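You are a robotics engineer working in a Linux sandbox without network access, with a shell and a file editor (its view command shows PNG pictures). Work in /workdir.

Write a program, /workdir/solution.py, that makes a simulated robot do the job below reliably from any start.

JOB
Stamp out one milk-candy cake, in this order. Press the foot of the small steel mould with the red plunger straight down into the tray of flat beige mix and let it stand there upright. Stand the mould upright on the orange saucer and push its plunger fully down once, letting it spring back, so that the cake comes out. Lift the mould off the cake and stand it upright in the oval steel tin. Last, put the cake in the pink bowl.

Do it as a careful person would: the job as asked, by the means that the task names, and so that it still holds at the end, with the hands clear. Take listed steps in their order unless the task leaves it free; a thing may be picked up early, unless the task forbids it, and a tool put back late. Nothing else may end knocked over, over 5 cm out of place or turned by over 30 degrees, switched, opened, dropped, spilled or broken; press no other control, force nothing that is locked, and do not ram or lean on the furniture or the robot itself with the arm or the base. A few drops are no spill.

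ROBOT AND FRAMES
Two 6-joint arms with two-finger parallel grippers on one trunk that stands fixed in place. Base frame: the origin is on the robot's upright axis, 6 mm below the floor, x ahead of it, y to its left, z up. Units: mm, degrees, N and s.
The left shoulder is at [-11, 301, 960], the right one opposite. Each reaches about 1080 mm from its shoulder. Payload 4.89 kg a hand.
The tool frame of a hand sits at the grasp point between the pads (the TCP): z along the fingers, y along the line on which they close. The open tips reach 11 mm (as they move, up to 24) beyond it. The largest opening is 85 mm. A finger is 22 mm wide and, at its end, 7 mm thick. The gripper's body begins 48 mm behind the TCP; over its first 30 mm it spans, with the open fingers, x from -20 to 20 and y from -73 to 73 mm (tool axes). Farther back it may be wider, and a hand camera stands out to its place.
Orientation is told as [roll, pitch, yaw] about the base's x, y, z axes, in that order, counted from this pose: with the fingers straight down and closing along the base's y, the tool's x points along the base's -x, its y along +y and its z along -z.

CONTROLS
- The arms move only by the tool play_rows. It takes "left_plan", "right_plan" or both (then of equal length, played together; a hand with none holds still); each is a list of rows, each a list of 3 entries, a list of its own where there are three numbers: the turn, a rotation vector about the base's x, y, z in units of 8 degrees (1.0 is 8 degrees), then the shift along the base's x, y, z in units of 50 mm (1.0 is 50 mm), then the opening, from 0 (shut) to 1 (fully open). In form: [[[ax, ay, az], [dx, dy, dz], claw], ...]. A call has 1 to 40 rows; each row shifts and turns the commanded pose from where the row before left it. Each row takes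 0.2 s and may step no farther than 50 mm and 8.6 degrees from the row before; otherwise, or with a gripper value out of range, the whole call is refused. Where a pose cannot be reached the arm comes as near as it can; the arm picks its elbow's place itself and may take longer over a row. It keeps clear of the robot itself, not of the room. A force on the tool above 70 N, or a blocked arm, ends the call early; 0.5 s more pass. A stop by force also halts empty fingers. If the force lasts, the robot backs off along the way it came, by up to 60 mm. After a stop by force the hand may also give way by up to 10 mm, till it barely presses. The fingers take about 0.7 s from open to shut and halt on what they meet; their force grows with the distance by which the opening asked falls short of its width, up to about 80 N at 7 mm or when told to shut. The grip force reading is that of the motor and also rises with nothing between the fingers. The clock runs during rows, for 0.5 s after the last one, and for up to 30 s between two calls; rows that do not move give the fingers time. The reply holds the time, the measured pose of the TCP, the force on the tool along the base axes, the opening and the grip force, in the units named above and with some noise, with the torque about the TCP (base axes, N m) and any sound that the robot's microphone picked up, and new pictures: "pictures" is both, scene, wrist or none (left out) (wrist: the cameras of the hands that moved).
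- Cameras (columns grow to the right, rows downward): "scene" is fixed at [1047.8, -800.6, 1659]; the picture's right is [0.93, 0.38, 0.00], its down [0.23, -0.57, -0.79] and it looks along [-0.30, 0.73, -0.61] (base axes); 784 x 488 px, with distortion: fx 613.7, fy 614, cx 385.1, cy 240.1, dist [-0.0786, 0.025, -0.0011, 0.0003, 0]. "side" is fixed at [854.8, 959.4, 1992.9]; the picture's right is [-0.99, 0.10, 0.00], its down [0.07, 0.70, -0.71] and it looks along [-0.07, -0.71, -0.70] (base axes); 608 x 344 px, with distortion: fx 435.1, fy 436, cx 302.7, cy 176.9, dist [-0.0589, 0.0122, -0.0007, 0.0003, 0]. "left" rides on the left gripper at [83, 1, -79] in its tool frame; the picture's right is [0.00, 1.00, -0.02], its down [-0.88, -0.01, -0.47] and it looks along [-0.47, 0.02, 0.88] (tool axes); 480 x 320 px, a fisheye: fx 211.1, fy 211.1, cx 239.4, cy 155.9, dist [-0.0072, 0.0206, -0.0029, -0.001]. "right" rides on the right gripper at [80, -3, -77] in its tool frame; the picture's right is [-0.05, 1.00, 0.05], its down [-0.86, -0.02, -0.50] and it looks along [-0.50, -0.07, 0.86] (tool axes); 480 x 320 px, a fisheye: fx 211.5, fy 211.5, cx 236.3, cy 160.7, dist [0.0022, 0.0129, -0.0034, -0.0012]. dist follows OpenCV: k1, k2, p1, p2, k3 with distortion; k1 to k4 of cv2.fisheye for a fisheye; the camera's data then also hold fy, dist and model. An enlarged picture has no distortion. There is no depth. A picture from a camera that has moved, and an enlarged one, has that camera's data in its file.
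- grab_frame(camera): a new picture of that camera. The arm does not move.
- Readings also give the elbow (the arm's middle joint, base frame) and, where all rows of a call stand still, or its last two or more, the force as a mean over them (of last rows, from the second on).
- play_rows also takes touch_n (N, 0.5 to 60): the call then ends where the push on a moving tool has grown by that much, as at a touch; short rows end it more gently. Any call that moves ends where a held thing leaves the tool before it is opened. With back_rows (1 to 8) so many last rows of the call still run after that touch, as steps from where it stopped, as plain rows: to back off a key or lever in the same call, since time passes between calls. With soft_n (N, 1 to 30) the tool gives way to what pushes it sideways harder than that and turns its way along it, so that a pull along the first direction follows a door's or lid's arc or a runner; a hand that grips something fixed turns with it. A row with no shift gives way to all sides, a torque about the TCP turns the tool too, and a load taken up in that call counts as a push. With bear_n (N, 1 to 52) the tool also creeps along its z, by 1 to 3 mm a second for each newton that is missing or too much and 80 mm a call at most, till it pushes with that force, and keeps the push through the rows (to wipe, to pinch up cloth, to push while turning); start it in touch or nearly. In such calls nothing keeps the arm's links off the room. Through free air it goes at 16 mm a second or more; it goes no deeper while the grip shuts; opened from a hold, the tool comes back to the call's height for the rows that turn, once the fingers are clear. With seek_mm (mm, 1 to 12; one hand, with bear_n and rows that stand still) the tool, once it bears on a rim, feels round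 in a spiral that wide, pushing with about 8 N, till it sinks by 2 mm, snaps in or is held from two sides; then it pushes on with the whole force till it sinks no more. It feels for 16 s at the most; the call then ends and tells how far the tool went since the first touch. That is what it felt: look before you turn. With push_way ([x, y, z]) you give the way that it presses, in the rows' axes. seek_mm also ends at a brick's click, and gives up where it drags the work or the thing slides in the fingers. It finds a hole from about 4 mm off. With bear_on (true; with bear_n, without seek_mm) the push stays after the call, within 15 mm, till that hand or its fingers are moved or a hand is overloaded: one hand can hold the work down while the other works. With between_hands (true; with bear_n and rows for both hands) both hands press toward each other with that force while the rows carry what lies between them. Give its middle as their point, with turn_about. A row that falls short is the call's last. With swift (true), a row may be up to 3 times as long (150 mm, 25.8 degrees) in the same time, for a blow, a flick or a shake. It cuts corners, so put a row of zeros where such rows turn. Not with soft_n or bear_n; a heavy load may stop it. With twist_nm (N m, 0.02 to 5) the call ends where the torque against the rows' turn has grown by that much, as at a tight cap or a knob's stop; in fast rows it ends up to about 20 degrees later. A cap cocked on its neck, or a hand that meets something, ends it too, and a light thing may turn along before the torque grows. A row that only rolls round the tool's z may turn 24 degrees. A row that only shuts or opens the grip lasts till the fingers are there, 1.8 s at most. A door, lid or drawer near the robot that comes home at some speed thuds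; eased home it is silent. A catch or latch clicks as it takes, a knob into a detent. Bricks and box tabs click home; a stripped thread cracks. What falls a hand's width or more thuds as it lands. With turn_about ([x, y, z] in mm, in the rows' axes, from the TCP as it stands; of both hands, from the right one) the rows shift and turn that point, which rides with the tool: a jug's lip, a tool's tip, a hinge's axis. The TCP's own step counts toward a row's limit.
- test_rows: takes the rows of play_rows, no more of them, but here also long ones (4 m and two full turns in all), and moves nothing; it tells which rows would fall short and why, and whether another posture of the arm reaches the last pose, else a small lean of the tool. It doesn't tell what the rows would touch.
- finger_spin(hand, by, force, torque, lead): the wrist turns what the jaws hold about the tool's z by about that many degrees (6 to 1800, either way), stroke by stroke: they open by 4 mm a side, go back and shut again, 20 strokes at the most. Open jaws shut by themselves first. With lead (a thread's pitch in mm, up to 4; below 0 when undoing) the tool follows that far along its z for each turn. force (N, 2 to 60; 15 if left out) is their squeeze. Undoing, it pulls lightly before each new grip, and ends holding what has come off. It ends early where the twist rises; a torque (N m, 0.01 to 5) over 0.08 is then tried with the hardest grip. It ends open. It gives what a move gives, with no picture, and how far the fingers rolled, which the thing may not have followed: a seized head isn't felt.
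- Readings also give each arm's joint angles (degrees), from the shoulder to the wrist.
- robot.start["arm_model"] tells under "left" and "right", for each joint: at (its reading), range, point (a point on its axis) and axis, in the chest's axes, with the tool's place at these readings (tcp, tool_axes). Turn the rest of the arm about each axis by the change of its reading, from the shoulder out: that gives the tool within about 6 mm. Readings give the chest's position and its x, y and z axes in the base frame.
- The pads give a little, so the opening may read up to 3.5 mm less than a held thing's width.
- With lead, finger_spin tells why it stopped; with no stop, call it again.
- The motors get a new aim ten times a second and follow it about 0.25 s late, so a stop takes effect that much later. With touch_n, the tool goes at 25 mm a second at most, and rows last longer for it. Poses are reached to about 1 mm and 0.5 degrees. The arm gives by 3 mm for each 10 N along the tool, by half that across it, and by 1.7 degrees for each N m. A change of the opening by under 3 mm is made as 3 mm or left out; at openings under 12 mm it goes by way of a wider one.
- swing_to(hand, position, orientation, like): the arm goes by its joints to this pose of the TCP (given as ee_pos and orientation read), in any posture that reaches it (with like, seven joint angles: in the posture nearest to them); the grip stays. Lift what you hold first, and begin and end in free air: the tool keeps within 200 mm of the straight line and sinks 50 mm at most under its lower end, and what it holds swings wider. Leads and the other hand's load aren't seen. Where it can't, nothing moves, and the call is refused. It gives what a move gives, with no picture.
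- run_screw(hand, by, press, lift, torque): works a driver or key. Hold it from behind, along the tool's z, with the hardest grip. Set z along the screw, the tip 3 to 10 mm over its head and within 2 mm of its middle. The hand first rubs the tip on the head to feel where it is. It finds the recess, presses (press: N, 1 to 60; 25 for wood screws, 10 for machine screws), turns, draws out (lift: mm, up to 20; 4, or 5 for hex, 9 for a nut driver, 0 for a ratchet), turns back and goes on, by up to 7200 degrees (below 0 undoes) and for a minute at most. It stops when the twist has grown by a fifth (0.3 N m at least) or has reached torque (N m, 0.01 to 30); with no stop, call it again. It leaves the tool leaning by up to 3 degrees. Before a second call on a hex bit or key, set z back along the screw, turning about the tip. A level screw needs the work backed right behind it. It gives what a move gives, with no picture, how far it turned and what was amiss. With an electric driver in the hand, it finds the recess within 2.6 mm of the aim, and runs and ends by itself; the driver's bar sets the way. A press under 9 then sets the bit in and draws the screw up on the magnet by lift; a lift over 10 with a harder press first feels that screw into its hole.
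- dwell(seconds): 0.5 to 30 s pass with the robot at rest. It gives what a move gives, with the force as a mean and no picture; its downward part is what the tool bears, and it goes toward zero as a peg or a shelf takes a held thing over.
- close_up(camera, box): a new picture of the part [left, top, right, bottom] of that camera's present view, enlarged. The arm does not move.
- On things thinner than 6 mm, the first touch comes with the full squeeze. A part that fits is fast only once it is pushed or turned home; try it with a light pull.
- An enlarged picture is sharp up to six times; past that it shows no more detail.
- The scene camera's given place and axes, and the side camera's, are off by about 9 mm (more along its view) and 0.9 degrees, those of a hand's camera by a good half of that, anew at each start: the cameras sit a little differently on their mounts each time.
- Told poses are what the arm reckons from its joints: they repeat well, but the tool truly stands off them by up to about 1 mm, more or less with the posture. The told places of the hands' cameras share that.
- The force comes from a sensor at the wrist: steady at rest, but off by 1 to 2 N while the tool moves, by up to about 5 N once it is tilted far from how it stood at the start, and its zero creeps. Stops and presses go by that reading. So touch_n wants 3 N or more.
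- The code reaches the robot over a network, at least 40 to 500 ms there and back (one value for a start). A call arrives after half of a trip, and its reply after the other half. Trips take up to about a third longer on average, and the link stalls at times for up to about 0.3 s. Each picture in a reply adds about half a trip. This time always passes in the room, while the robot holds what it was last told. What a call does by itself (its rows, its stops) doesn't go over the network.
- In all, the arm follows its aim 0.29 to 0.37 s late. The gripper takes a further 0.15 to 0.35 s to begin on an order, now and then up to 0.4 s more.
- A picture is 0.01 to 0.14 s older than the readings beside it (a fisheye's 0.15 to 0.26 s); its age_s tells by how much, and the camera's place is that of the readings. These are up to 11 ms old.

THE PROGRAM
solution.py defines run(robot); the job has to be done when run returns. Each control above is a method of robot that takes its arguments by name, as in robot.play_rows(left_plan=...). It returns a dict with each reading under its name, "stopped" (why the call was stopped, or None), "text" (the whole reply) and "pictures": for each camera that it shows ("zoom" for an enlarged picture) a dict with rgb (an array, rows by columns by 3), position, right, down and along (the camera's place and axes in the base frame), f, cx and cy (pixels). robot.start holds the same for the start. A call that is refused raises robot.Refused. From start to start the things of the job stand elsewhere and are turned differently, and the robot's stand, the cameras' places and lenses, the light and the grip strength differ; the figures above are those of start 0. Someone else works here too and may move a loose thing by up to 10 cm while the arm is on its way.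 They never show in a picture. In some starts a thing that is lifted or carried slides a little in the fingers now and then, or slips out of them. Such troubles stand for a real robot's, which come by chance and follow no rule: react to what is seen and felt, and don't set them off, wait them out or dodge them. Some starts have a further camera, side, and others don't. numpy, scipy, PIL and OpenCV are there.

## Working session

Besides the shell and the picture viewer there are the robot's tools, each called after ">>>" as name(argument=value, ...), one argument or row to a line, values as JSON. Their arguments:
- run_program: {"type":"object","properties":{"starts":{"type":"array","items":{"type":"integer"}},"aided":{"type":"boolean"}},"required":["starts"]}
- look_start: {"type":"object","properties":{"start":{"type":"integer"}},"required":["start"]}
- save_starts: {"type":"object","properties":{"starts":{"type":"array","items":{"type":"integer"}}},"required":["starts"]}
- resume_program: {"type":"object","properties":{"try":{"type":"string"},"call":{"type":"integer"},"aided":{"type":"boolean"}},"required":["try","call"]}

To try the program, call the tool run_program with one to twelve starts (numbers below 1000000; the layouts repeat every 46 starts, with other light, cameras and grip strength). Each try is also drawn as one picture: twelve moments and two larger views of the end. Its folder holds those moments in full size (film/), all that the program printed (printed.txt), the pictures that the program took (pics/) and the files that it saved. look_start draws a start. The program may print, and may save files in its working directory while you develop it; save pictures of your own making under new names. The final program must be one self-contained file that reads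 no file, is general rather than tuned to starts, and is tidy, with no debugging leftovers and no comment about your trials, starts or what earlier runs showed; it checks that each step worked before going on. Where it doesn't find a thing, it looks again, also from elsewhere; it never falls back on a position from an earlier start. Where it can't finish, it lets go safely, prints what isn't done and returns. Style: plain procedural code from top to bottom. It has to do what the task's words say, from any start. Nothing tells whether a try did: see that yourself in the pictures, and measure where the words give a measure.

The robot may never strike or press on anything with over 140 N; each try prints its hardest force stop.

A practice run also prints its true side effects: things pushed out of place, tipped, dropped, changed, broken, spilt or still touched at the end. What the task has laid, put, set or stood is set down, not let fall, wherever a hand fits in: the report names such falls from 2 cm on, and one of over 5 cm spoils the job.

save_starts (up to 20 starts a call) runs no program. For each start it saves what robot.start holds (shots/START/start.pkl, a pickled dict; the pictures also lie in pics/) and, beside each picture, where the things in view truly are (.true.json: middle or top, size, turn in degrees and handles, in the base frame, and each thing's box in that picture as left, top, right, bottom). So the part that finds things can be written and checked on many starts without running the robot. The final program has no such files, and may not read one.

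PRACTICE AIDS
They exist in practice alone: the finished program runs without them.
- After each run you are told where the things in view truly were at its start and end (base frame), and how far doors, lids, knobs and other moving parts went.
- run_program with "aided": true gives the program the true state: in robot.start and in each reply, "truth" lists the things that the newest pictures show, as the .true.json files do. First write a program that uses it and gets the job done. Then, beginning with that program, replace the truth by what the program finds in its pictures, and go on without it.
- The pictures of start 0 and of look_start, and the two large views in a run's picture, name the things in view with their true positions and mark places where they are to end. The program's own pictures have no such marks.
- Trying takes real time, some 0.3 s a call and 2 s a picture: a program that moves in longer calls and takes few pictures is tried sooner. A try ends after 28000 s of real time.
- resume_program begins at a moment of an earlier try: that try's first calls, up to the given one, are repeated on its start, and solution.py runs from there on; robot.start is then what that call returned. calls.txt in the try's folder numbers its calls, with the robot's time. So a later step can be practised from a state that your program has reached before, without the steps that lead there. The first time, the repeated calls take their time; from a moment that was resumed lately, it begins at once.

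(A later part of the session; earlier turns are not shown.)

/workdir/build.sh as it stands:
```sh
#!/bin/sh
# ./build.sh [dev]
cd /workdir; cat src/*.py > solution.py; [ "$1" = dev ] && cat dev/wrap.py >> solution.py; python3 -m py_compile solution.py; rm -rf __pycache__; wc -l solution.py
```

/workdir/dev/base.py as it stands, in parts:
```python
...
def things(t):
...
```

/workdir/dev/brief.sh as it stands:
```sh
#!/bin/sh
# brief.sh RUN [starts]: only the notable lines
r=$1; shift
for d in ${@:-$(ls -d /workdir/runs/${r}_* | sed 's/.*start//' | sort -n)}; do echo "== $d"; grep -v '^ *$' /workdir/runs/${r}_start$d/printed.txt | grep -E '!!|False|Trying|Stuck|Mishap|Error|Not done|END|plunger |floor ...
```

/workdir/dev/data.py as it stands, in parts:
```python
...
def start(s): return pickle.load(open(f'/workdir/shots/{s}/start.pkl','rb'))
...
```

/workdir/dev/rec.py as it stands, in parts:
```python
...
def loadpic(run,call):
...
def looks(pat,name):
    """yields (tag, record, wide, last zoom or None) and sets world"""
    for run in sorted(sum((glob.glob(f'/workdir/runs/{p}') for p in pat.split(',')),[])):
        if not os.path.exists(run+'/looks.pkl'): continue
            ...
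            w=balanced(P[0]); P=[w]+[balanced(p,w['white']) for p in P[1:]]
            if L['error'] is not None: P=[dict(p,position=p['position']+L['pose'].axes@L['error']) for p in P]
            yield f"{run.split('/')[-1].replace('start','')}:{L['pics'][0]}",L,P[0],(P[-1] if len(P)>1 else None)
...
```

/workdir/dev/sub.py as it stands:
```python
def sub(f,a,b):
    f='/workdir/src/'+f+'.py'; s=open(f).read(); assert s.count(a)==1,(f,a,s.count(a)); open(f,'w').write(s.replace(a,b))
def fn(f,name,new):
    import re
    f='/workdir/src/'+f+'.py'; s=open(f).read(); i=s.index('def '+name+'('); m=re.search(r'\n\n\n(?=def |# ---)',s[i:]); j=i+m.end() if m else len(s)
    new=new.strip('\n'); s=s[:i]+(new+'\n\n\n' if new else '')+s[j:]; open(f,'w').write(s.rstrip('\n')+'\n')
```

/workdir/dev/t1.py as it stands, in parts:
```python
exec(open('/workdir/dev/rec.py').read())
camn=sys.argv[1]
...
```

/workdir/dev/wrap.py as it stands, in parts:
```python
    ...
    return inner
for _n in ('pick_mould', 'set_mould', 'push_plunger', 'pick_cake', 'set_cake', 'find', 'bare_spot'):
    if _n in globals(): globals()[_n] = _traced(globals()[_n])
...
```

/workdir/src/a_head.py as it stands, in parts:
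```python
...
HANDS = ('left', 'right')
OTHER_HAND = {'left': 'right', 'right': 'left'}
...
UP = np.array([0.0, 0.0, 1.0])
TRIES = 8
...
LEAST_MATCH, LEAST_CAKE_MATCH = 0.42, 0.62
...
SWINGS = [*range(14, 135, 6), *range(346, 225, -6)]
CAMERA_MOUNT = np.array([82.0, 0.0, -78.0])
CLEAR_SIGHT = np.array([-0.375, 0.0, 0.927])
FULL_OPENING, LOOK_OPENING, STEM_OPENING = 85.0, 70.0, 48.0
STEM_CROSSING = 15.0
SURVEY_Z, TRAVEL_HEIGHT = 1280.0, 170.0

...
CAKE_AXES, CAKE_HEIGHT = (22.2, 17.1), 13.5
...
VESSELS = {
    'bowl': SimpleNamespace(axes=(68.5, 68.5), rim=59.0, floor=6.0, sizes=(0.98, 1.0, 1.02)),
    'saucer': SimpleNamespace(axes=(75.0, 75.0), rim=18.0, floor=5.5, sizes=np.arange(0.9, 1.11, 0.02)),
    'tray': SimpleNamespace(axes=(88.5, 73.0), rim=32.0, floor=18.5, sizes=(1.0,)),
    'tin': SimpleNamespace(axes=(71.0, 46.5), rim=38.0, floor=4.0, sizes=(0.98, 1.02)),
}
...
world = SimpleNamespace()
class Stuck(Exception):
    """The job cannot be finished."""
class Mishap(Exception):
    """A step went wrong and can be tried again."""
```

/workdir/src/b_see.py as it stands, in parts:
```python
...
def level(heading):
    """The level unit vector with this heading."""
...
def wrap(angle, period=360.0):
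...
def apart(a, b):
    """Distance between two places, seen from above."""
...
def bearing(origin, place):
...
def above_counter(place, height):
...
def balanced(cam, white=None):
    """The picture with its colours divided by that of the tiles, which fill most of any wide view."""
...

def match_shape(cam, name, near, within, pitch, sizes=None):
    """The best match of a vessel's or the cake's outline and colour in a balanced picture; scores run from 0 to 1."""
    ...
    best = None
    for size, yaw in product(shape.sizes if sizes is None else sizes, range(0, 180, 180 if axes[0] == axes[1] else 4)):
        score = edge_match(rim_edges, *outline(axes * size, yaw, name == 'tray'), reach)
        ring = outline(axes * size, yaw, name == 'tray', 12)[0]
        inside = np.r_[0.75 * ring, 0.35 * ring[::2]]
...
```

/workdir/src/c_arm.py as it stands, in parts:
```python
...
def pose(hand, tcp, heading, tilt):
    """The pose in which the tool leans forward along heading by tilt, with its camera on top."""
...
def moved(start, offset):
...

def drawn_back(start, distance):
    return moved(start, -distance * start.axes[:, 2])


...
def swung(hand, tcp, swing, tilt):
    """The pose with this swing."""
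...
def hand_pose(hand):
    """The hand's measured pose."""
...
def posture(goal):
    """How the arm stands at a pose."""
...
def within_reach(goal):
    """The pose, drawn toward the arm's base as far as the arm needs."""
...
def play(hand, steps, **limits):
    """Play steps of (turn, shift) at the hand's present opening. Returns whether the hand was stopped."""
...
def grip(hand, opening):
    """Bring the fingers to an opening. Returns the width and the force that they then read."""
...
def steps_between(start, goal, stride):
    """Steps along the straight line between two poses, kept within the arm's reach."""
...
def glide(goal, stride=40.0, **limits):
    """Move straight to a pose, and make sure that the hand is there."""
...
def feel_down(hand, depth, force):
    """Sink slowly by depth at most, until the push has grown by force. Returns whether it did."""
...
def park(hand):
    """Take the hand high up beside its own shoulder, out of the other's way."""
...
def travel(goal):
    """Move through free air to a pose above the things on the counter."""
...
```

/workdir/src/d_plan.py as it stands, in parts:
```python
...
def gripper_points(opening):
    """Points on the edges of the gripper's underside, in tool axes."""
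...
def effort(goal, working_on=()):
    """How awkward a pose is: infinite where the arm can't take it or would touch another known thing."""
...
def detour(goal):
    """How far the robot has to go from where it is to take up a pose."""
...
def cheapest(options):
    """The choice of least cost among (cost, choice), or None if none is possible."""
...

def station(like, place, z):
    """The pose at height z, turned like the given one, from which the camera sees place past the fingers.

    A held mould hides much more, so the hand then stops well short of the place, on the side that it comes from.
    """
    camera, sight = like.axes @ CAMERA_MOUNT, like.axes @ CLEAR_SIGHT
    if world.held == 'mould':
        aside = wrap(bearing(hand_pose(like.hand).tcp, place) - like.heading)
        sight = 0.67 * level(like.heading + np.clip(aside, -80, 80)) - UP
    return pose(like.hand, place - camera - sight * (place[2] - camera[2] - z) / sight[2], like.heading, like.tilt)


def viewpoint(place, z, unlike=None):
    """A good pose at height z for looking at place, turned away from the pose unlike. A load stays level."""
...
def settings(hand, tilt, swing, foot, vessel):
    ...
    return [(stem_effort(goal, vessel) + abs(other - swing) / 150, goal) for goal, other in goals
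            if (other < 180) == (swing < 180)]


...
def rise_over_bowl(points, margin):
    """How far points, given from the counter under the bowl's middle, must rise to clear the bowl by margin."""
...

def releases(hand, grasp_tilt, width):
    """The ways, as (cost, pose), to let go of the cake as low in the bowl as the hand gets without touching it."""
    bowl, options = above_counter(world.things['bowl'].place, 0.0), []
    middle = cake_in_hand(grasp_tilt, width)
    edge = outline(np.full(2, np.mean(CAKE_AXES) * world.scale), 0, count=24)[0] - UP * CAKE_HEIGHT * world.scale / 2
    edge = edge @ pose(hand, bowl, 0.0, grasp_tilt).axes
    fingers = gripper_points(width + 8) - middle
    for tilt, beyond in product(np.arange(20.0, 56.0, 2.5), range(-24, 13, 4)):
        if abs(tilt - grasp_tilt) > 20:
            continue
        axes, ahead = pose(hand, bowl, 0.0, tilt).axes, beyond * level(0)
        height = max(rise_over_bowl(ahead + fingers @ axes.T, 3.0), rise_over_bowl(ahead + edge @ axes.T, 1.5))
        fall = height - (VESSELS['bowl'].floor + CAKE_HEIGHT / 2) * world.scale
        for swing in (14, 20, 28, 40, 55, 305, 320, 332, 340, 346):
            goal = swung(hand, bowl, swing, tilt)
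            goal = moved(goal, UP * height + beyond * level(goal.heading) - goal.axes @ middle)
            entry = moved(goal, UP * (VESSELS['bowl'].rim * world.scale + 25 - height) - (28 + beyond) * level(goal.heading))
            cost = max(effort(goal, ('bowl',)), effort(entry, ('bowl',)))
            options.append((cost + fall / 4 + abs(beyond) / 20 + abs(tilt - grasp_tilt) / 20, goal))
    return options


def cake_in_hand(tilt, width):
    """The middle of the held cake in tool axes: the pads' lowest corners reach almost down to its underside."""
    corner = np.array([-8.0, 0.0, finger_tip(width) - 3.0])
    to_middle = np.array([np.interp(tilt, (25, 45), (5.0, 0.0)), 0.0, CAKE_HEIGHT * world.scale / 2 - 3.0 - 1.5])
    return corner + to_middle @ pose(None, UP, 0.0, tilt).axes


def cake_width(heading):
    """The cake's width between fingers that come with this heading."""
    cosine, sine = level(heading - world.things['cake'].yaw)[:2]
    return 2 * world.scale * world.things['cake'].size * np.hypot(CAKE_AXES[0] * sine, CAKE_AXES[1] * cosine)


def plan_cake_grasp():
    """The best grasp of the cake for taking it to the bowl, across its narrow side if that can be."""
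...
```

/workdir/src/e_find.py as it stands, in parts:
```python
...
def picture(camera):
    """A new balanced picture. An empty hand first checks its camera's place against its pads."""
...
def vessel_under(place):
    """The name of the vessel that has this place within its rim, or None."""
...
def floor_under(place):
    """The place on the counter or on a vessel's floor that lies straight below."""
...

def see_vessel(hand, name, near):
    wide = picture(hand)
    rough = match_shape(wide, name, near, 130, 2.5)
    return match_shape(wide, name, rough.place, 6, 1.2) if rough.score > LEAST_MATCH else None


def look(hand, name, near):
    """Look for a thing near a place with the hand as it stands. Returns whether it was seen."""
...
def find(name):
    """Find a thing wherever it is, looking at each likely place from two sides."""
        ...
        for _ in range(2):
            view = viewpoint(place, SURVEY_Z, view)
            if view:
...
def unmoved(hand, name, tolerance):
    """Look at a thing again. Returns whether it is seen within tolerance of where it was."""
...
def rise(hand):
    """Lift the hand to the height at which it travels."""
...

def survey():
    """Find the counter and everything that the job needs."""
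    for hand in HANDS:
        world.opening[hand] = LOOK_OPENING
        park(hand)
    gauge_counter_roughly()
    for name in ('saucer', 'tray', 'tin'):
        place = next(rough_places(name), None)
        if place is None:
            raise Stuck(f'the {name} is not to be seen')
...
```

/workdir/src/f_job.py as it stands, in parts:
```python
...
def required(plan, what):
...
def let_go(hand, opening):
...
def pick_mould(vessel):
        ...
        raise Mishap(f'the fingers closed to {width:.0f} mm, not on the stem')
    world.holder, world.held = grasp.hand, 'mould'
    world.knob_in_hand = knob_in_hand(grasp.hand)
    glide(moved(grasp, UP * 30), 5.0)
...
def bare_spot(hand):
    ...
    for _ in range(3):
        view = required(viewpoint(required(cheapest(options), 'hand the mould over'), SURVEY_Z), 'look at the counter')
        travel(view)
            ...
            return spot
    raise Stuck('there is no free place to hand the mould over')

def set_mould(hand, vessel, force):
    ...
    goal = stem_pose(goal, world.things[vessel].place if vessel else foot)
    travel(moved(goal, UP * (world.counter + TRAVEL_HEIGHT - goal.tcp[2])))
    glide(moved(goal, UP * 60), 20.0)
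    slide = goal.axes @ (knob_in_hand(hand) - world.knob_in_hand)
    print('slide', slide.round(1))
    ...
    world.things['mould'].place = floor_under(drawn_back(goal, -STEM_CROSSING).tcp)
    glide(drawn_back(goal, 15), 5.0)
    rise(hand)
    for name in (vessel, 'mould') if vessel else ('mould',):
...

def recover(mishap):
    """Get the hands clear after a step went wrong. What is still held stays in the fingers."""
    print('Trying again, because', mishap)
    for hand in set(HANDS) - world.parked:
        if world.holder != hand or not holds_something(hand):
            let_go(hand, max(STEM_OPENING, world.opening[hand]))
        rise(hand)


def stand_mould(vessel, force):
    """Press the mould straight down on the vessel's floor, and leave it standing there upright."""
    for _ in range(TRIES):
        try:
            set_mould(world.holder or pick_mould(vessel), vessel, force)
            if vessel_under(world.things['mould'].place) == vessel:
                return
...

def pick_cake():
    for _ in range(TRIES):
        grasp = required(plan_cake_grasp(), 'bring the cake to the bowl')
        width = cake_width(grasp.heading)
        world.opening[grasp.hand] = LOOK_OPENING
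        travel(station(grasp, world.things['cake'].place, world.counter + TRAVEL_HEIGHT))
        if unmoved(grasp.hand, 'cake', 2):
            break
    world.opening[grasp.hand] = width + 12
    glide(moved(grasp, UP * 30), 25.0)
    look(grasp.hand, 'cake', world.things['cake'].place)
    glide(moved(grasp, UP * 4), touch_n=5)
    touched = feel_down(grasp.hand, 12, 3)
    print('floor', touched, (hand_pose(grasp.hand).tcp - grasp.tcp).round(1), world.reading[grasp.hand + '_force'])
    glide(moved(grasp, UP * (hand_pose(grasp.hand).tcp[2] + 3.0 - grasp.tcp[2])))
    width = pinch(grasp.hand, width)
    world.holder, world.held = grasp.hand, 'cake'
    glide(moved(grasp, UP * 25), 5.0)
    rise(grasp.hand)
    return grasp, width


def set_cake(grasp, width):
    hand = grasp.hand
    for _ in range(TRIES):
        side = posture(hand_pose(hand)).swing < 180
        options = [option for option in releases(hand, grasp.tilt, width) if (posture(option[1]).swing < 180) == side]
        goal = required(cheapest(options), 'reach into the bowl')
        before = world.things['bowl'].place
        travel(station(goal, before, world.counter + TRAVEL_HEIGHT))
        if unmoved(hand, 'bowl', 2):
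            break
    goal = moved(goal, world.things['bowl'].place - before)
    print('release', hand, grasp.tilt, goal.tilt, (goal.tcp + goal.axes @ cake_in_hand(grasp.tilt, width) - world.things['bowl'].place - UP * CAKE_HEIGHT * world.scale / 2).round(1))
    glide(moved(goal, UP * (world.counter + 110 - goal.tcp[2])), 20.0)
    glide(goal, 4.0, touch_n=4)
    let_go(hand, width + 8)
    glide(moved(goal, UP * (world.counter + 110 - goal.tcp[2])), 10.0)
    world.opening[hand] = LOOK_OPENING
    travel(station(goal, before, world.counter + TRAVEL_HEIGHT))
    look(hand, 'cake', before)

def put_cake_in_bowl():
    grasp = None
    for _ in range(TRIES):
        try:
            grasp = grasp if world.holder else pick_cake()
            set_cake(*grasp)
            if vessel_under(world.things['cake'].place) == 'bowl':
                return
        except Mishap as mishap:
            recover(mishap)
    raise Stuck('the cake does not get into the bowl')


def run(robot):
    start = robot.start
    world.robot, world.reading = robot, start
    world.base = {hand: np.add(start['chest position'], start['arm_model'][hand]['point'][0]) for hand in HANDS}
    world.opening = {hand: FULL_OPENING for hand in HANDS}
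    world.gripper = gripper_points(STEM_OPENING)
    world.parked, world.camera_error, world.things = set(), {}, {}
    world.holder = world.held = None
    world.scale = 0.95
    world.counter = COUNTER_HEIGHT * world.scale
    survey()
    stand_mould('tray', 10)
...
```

View /tmp/m.png

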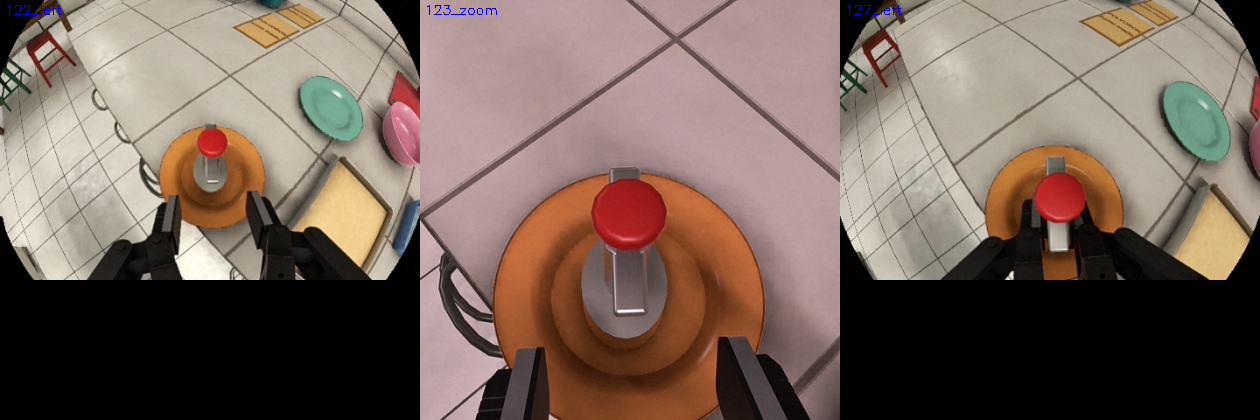

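```bash
cd /workdir && cat > /tmp/ed.py <<'EOF'
exec(open('/workdir/dev/sub.py').read())
# ---- far arc
fn('b_see','outline','''
def outline(axes, yaw, square=False, count=96, facing=None):
    """Points on an oval or a rectangle about the origin, or on its half that faces a heading, and the normals' angles."""
    turn = (np.arange(count) + 0.5) * 2 * np.pi / count
    if facing is not None:
        turn = turn[np.abs(wrap(np.degrees(turn) + yaw - facing)) < 105]
    x, y = np.cos(turn), np.sin(turn)
    normal = np.arctan2(y / axes[1], x / axes[0])
    if square:
        normal = np.round(turn / (np.pi / 2)) * np.pi / 2
        x, y = np.array([x, y]) / np.maximum(np.abs(x), np.abs(y))
    points = np.outer(x * axes[0], level(yaw)) + np.outer(y * axes[1], level(yaw + 90))
    return points, normal + np.radians(yaw)
''')
sub('b_see',"def match_shape(cam, name, near, within, pitch, sizes=None):","def match_shape(cam, name, near, within, pitch, sizes=None, facing=None):")
sub('b_see',"*outline(axes * size, yaw, name == 'tray'), reach)","*outline(axes * size, yaw, name == 'tray', facing=facing), reach)")
sub('b_see',"name == 'tray', 12)[0]","name == 'tray', 12, facing)[0]")
fn('e_find','see_vessel','''
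def see_vessel(hand, name, near):
    """A vessel as the hand sees it. Past a held cake only the far half of its rim counts."""
    wide, facing = picture(hand), hand_pose(hand).heading if world.held == 'cake' else None
    rough = match_shape(wide, name, near, 130, 2.5, facing=facing)
    return match_shape(wide, name, rough.place, 6, 1.2, facing=facing) if rough.score > LEAST_MATCH else None
''')
sub('e_find',"view = viewpoint(place, SURVEY_Z, view)","view = viewpoint(place, world.counter + TRAVEL_HEIGHT if world.holder else SURVEY_Z, view)")
fn('d_plan','station','''
def station(like, place, z):
    """The pose at height z, swung like the given one, from which the camera sees place past the fingers.

    A held mould hides much more, so the hand then stops well short of the place, on the side that it comes from.
    """
    camera, sight = like.axes @ CAMERA_MOUNT, like.axes @ CLEAR_SIGHT
    if world.held == 'mould':
        aside = wrap(bearing(hand_pose(like.hand).tcp, place) - like.heading)
        sight = 0.67 * level(like.heading + np.clip(aside, -65, 65)) - UP
    return swung(like.hand, place - camera - sight * (place[2] - camera[2] - z) / sight[2], posture(like).swing, like.tilt)
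''')
sub('c_arm','def drawn_back(start','''def lifted(start, height):
    """The pose straight above or below, at this height over the counter."""
    return moved(start, UP * (world.counter + height - start.tcp[2]))


def drawn_back(start''')
fn('d_plan','releases','''
def releases(hand, grasp_tilt, width):
    """The ways, as (cost, pose), to let go of the cake as low in the bowl as the hand gets without touching it."""
    bowl, options = above_counter(world.things['bowl'].place, 0.0), []
    middle = cake_in_hand(grasp_tilt, width)
    edge = outline(np.full(2, np.mean(CAKE_AXES) * world.scale), 0, count=24)[0] - UP * CAKE_HEIGHT * world.scale / 2
    edge = edge @ pose(hand, bowl, 0.0, grasp_tilt).axes
    fingers = gripper_points(width + 8) - middle
    for tilt, beyond in product(np.arange(20.0, 56.0, 2.5), range(-32, 13, 4)):
        if abs(tilt - grasp_tilt) > 30:
            continue
        axes, ahead = pose(hand, bowl, 0.0, tilt).axes, beyond * level(0)
        height = max(rise_over_bowl(ahead + fingers @ axes.T, 3.0), rise_over_bowl(ahead + edge @ axes.T, 1.5))
        fall = height - (VESSELS['bowl'].floor + CAKE_HEIGHT / 2) * world.scale
        for swing in (14, 20, 28, 40, 55, 305, 320, 332, 340, 346) if fall < 44 else ():
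            goal = swung(hand, bowl, swing, tilt)
            goal = moved(goal, UP * height + beyond * level(goal.heading) - goal.axes @ middle)
            entry = moved(goal, UP * (VESSELS['bowl'].rim * world.scale + 25 - height) - (36 + beyond) * level(goal.heading))
            cost = max(effort(goal, ('bowl',)), effort(entry, ('bowl',))) + fall / 4 + max(0, fall - 17) / 2
            options.append((cost + abs(beyond) / 20 + (abs(tilt - grasp_tilt) / 15) ** 2, goal))
    return [option for option in options if np.isfinite(option[0])]


def same_side(a, b):
    """Whether the hand gets from one pose to the other without turning all the way round."""
    return (posture(a).swing < 180) == (posture(b).swing < 180)


def plan_release(hand, grasp_tilt, width):
    """The best pose for letting go of the held cake in the bowl; None if the other hand would get much lower."""
    now = hand_pose(hand)
    own = [(cost, goal) for cost, goal in releases(hand, grasp_tilt, width) if same_side(goal, now)]
    return cheapest(own + [(max(cost + 4, 8), None) for cost, _ in releases(OTHER_HAND[hand], 35.0, width)])
''')
fn('d_plan','plan_cake_grasp','''
def cake_pose(like, place, width):
    """The pose, turned like the given one, in which the fingers hold a cake that lies at place."""
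    middle = place + UP * CAKE_HEIGHT * world.scale / 2
    return pose(like.hand, middle - like.axes @ cake_in_hand(like.tilt, width), like.heading, like.tilt)


def plan_cake_grasp():
    """The best grasp of the cake for taking it to the bowl, across its narrow side if that can be."""
    cake, options = world.things['cake'], []
    narrow, under = cake_width(cake.yaw), (vessel_under(cake.place),)
    for hand, tilt in product(HANDS, (25.0, 35.0, 42.5, 50.0, 55.0)):
        grasps = []
        for swing in SWINGS:
            grasp = swung(hand, cake.place, swing, tilt)
            width = cake_width(grasp.heading)
            grasp = cake_pose(grasp, cake.place, width)
            ways = grasp, moved(grasp, UP * 20), within_reach(station(grasp, cake.place, world.counter + TRAVEL_HEIGHT))
            grasps.append((max(effort(way, under) for way in ways) + (width - narrow) / 5 + tilt / 30, grasp))
        if cheapest(grasps):
            onward = sorted(releases(hand, tilt, narrow + 4), key=lambda option: option[0])
            for cost, grasp in grasps:
                cost += next((more for more, goal in onward if same_side(goal, grasp)), 50)
                options.append((cost + detour(grasp), grasp))
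    return cheapest(options)
''')
sub('d_plan',"if (other < 180) == (swing < 180)]","if (other < 180) == (swing < 180)]")
# ---- job
sub('f_job',"    world.holder, world.held = grasp.hand, 'mould'\n","    world.holder, world.held, world.grasp = grasp.hand, 'mould', grasp\n")
sub('f_job',"    travel(moved(goal, UP * (world.counter + TRAVEL_HEIGHT - goal.tcp[2])))\n    glide(moved(goal, UP * 60), 20.0)\n","    travel(lifted(goal, TRAVEL_HEIGHT))\n    glide(moved(goal, UP * 75), 20.0)\n")
sub('f_job',"    glide(drawn_back(goal, 15), 5.0)\n","    glide(drawn_back(hand_pose(hand), 15), 5.0)\n")
sub('f_job',"'hand the mould over'","f'hand the {world.held} over'")
sub('f_job',"'there is no free place to hand the mould over'","f'there is no free place to hand the {world.held} over'")
fn('f_job','pick_cake','''
def pick_cake():
    """Take the cake lightly between the finger tips, and lift it."""
    for _ in range(TRIES):
        grasp = required(plan_cake_grasp(), 'take hold of the cake')
        hand, width = grasp.hand, cake_width(grasp.heading)
        world.opening[hand] = LOOK_OPENING
        travel(station(grasp, world.things['cake'].place, world.counter + TRAVEL_HEIGHT))
        if not unmoved(hand, 'cake', 5) or abs(cake_width(grasp.heading) - width) > 3:
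            continue
        world.opening[hand] = width + 14
        glide(moved(cake_pose(grasp, world.things['cake'].place, width), UP * 35), 25.0)
        if unmoved(hand, 'cake', 6):
            break
        rise(hand)
    else:
        raise Stuck('the cake does not stay in one place')
    width = cake_width(grasp.heading)
    grasp = cake_pose(grasp, world.things['cake'].place, width)
    glide(moved(grasp, UP * 20), 5.0)
    if not feel_down(hand, 32, 3):
        raise Mishap('the finger tips met nothing beside the cake')
    print('floor', (hand_pose(hand).tcp - grasp.tcp).round(1), world.reading[hand + '_force'])
    grasp = moved(grasp, UP * (hand_pose(hand).tcp[2] + 3.0 - grasp.tcp[2]))
    glide(grasp)
    pinch(hand, width)
    world.holder, world.held, world.grasp = hand, 'cake', grasp
    glide(moved(grasp, UP * 25), 5.0)
    rise(hand)
    return hand


def hand_cake_over(hand, width):
    """Lay the held cake where the other hand can take it: back on the saucer, or else on the counter."""
    spot, now = world.things['saucer'].place, hand_pose(hand)
    if max(apart(spot, base) for base in world.base.values()) > 950:
        spot = bare_spot(hand)
    goals = [cake_pose(swung(hand, spot, swing, tilt), spot, width)
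             for swing, tilt in product(SWINGS, world.grasp.tilt + np.array([0.0, 8.0, 16.0]))]
    options = [(effort(goal, ('saucer',)) + detour(goal) + goal.tilt / 4, goal) for goal in goals if same_side(goal, now)]
    goal = required(cheapest(options), 'hand the cake over')
    travel(lifted(goal, TRAVEL_HEIGHT))
    glide(moved(goal, UP * 10), touch_n=4)
    feel_down(hand, 10, 3)
    return spot
''')
fn('f_job','set_cake','''
def lower_cake(hand, width):
    """Bring the held cake down into the bowl, with an eye on the bowl all the way. Returns the place under it."""
    for _ in range(TRIES):
        rise(hand)
        goal, bowl = plan_release(hand, world.grasp.tilt, width), world.things['bowl'].place
        if goal is None:
            return hand_cake_over(hand, width)
        travel(station(goal, bowl, world.counter + TRAVEL_HEIGHT))
        if not unmoved(hand, 'bowl', 6):
            continue
        glide(lifted(goal, OVER_BOWL_HEIGHT), 20.0)
        if not unmoved(hand, 'bowl', 6):
            continue
        goal = within_reach(moved(goal, world.things['bowl'].place - bowl))
        print('release', hand, world.grasp.tilt, goal.tilt, (goal.tcp + goal.axes @ cake_in_hand(world.grasp.tilt, width) - world.things['bowl'].place - UP * CAKE_HEIGHT * world.scale / 2).round(1))
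        glide(lifted(goal, OVER_BOWL_HEIGHT - 10), 5.0)
        if not play(hand, steps_between(hand_pose(hand), within_reach(moved(goal, UP * 10)), 4.0), touch_n=4):
            play(hand, steps_between(hand_pose(hand), goal, 1.2), touch_n=3)
        print('release at', (hand_pose(hand).tcp - goal.tcp).round(1), world.reading[hand + '_force'], bool(world.reading['stopped']))
        if not holds_something(hand):
            raise Mishap('the cake is not in the fingers')
        if unmoved(hand, 'bowl', 10) and hand_pose(hand).tcp[2] < goal.tcp[2] + 12:
            return world.things['bowl'].place
    raise Stuck('the hand does not get down into the bowl')


def set_cake(hand):
    """Lay the held cake down, draw the hand back, and see where it lies."""
    width = world.reading[hand + '_gripper_width']
    spot = world.things['cake'].place = lower_cake(hand, width)
    let_go(hand, width + 8)
    glide(lifted(hand_pose(hand), OVER_BOWL_HEIGHT), 10.0)
    world.opening[hand] = LOOK_OPENING
    travel(station(hand_pose(hand), spot, world.counter + TRAVEL_HEIGHT))
    for name in ('bowl', 'cake') if vessel_under(spot) == 'bowl' else ('cake',):
        unmoved(hand, name, 10)
''')
fn('f_job','put_cake_in_bowl','''
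def put_cake_in_bowl():
    for _ in range(TRIES):
        try:
            set_cake(world.holder or pick_cake())
        except Mishap as mishap:
            recover(mishap)
        if not world.holder and vessel_under(world.things['cake'].place) == 'bowl':
            return
    raise Stuck('the cake does not get into the bowl')


def clear_hands():
    """Put what is still held back where it was taken, and take the hands away from the counter."""
    for hand in set(HANDS) - world.parked:
        if world.holder == hand:
            rise(hand)
            travel(lifted(world.grasp, TRAVEL_HEIGHT))
            glide(moved(world.grasp, UP * 45), touch_n=5)
            feel_down(hand, 50, 3)
        let_go(hand, max(STEM_OPENING, min(world.reading[hand + '_gripper_width'] + 10, LOOK_OPENING)))
        rise(hand)
        park(hand)
''')
fn('f_job','recover','''
def recover(mishap):
    """Get the hand clear after a step went wrong. What is still held stays in the fingers; what fell is looked for."""
    print('Trying again, because', mishap)
    lost = world.held if world.holder and not holds_something(world.holder) else None
    if lost:
        world.things[lost].place = floor_under(hand_pose(world.holder).tcp)
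        world.holder = world.held = None
    for hand in set(HANDS) - world.parked:
        if world.holder != hand:
            grip(hand, max(STEM_OPENING, world.opening[hand]))
        rise(hand)
    for name in {'cake': ('bowl', 'cake'), 'mould': ('mould',)}.get(lost, ()):
        find(name)
''')
sub('f_job',"""    survey()
    stand_mould('tray', 10)
    stand_mould('saucer', 4)
    push_plunger()
    stand_mould('tin', 4)
    put_cake_in_bowl()
    for hand in set(HANDS) - world.parked:
        park(hand)
""","""    to_do = ['pressing the mould into the mix', 'standing it on the saucer', 'pushing its plunger',
             'standing it in the tin', 'putting the cake in the bowl']
    troubles = Stuck, Mishap, robot.Refused
    try:
        survey()
        stand_mould('tray', 10)
        to_do.pop(0)
        stand_mould('saucer', 4)
        to_do.pop(0)
        push_plunger()
        to_do.pop(0)
        stand_mould('tin', 4)
        to_do.pop(0)
        put_cake_in_bowl()
        print('Done: the mould stands in the tin and the cake lies in the bowl.')
    except troubles as trouble:
        print(f'Not done: {", ".join(to_do)}; {trouble}.')
    try:
        clear_hands()
    except troubles as trouble:
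        print(f'The hands are not clear: {trouble}.')
""")
sub('a_head',"SURVEY_Z, TRAVEL_HEIGHT = 1280.0, 170.0","SURVEY_Z, TRAVEL_HEIGHT, OVER_BOWL_HEIGHT = 1280.0, 170.0, 105.0")
EOF
python3 /tmp/ed.py && sed -i "s/'find', 'bare_spot')/'find', 'bare_spot', 'hand_cake_over')/" dev/wrap.py && sed -i "s/|plunger |floor|release'/|plunger |floor|release|hand_cake|bare_spot|not clear'/" dev/brief.sh && ./build.sh dev && cat > /tmp/t.py <<'EOF'
exec(open('/workdir/dev/rec.py').read())
for tag,L,wide,zoom in looks('009_*,011_*,013_start7,013_start3','bowl'):
    h=L['pose'].tcp[2]-world.counter
    if not L['holder']: continue
    pics=[wide]
    if h<160:
        run='/workdir/runs/'+tag.split(':')[0].replace('_','_start')
        for c in (2,3):
            try: p=balanced(loadpic(run,L['pics'][0]+c)); pics.append(dict(p,position=p['position']+L['pose'].axes@L['error'])); break
            except ValueError: pass
    for p in pics:
        T=L['truth']['bowl']; fa=L['pose'].heading
        r=match_shape(p,'bowl',L['near'],130,2.5,facing=fa); f=match_shape(p,'bowl',r.place,6,1.2,facing=fa)
        print(tag,f"h{h:.0f} rough {r.score:.2f} fine {f.score:.2f} sz {f.size:.2f} err {(f.place-T['p'])[:2]}")
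EOF
python3 /tmp/t.py
```

```text
1351 solution.py
009_0:138 h170 rough 0.59 fine 0.60 sz 1.00 err [-1.   2.1]
009_0:140 h171 rough 0.61 fine 0.60 sz 1.02 err [-2.2  2. ]
009_24:124 h169 rough 0.72 fine 0.79 sz 0.98 err [0.9 1.8]
009_24:126 h170 rough 0.72 fine 0.77 sz 0.98 err [2.1 2.9]
011_17:160 h170 rough 0.75 fine 0.75 sz 0.98 err [0.1 1.5]
011_17:162 h170 rough 0.73 fine 0.73 sz 1.00 err [-1.1  2.7]
011_17:164 h110 rough 0.80 fine 0.83 sz 1.00 err [-1.1  1.5]
011_17:164 h110 rough 0.69 fine 0.72 sz 0.98 err [ 0.1 -1. ]
011_2:145 h169 rough 0.74 fine 0.71 sz 0.98 err [-0.5 -0.8]
011_2:147 h110 rough 0.74 fine 0.78 sz 1.00 err [-0.5  0.5]
011_2:147 h110 rough 0.62 fine 0.69 sz 0.98 err [ 0.7 -0.7]
011_23:134 h170 rough 0.83 fine 0.86 sz 0.98 err [1. 1.]
011_23:136 h110 rough 0.77 fine 0.84 sz 0.98 err [ 1.  -0.3]
011_23:136 h110 rough 0.77 fine 0.84 sz 1.00 err [1.1 0.9]
013_3:144 h169 rough 0.71 fine 0.72 sz 0.98 err [-0.5  1.8]
013_3:146 h171 rough 0.70 fine 0.71 sz 1.00 err [-1.7  1.8]
013_7:147 h170 rough 0.65 fine 0.67 sz 0.98 err [2.  0.9]
013_7:149 h170 rough 0.64 fine 0.67 sz 0.98 err [2.1 0.9]
013_7:154 h170 rough 0.74 fine 0.74 sz 0.98 err [1.3 1.8]
013_7:157 h171 rough 0.73 fine 0.77 sz 0.98 err [2.6 0.6]
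```

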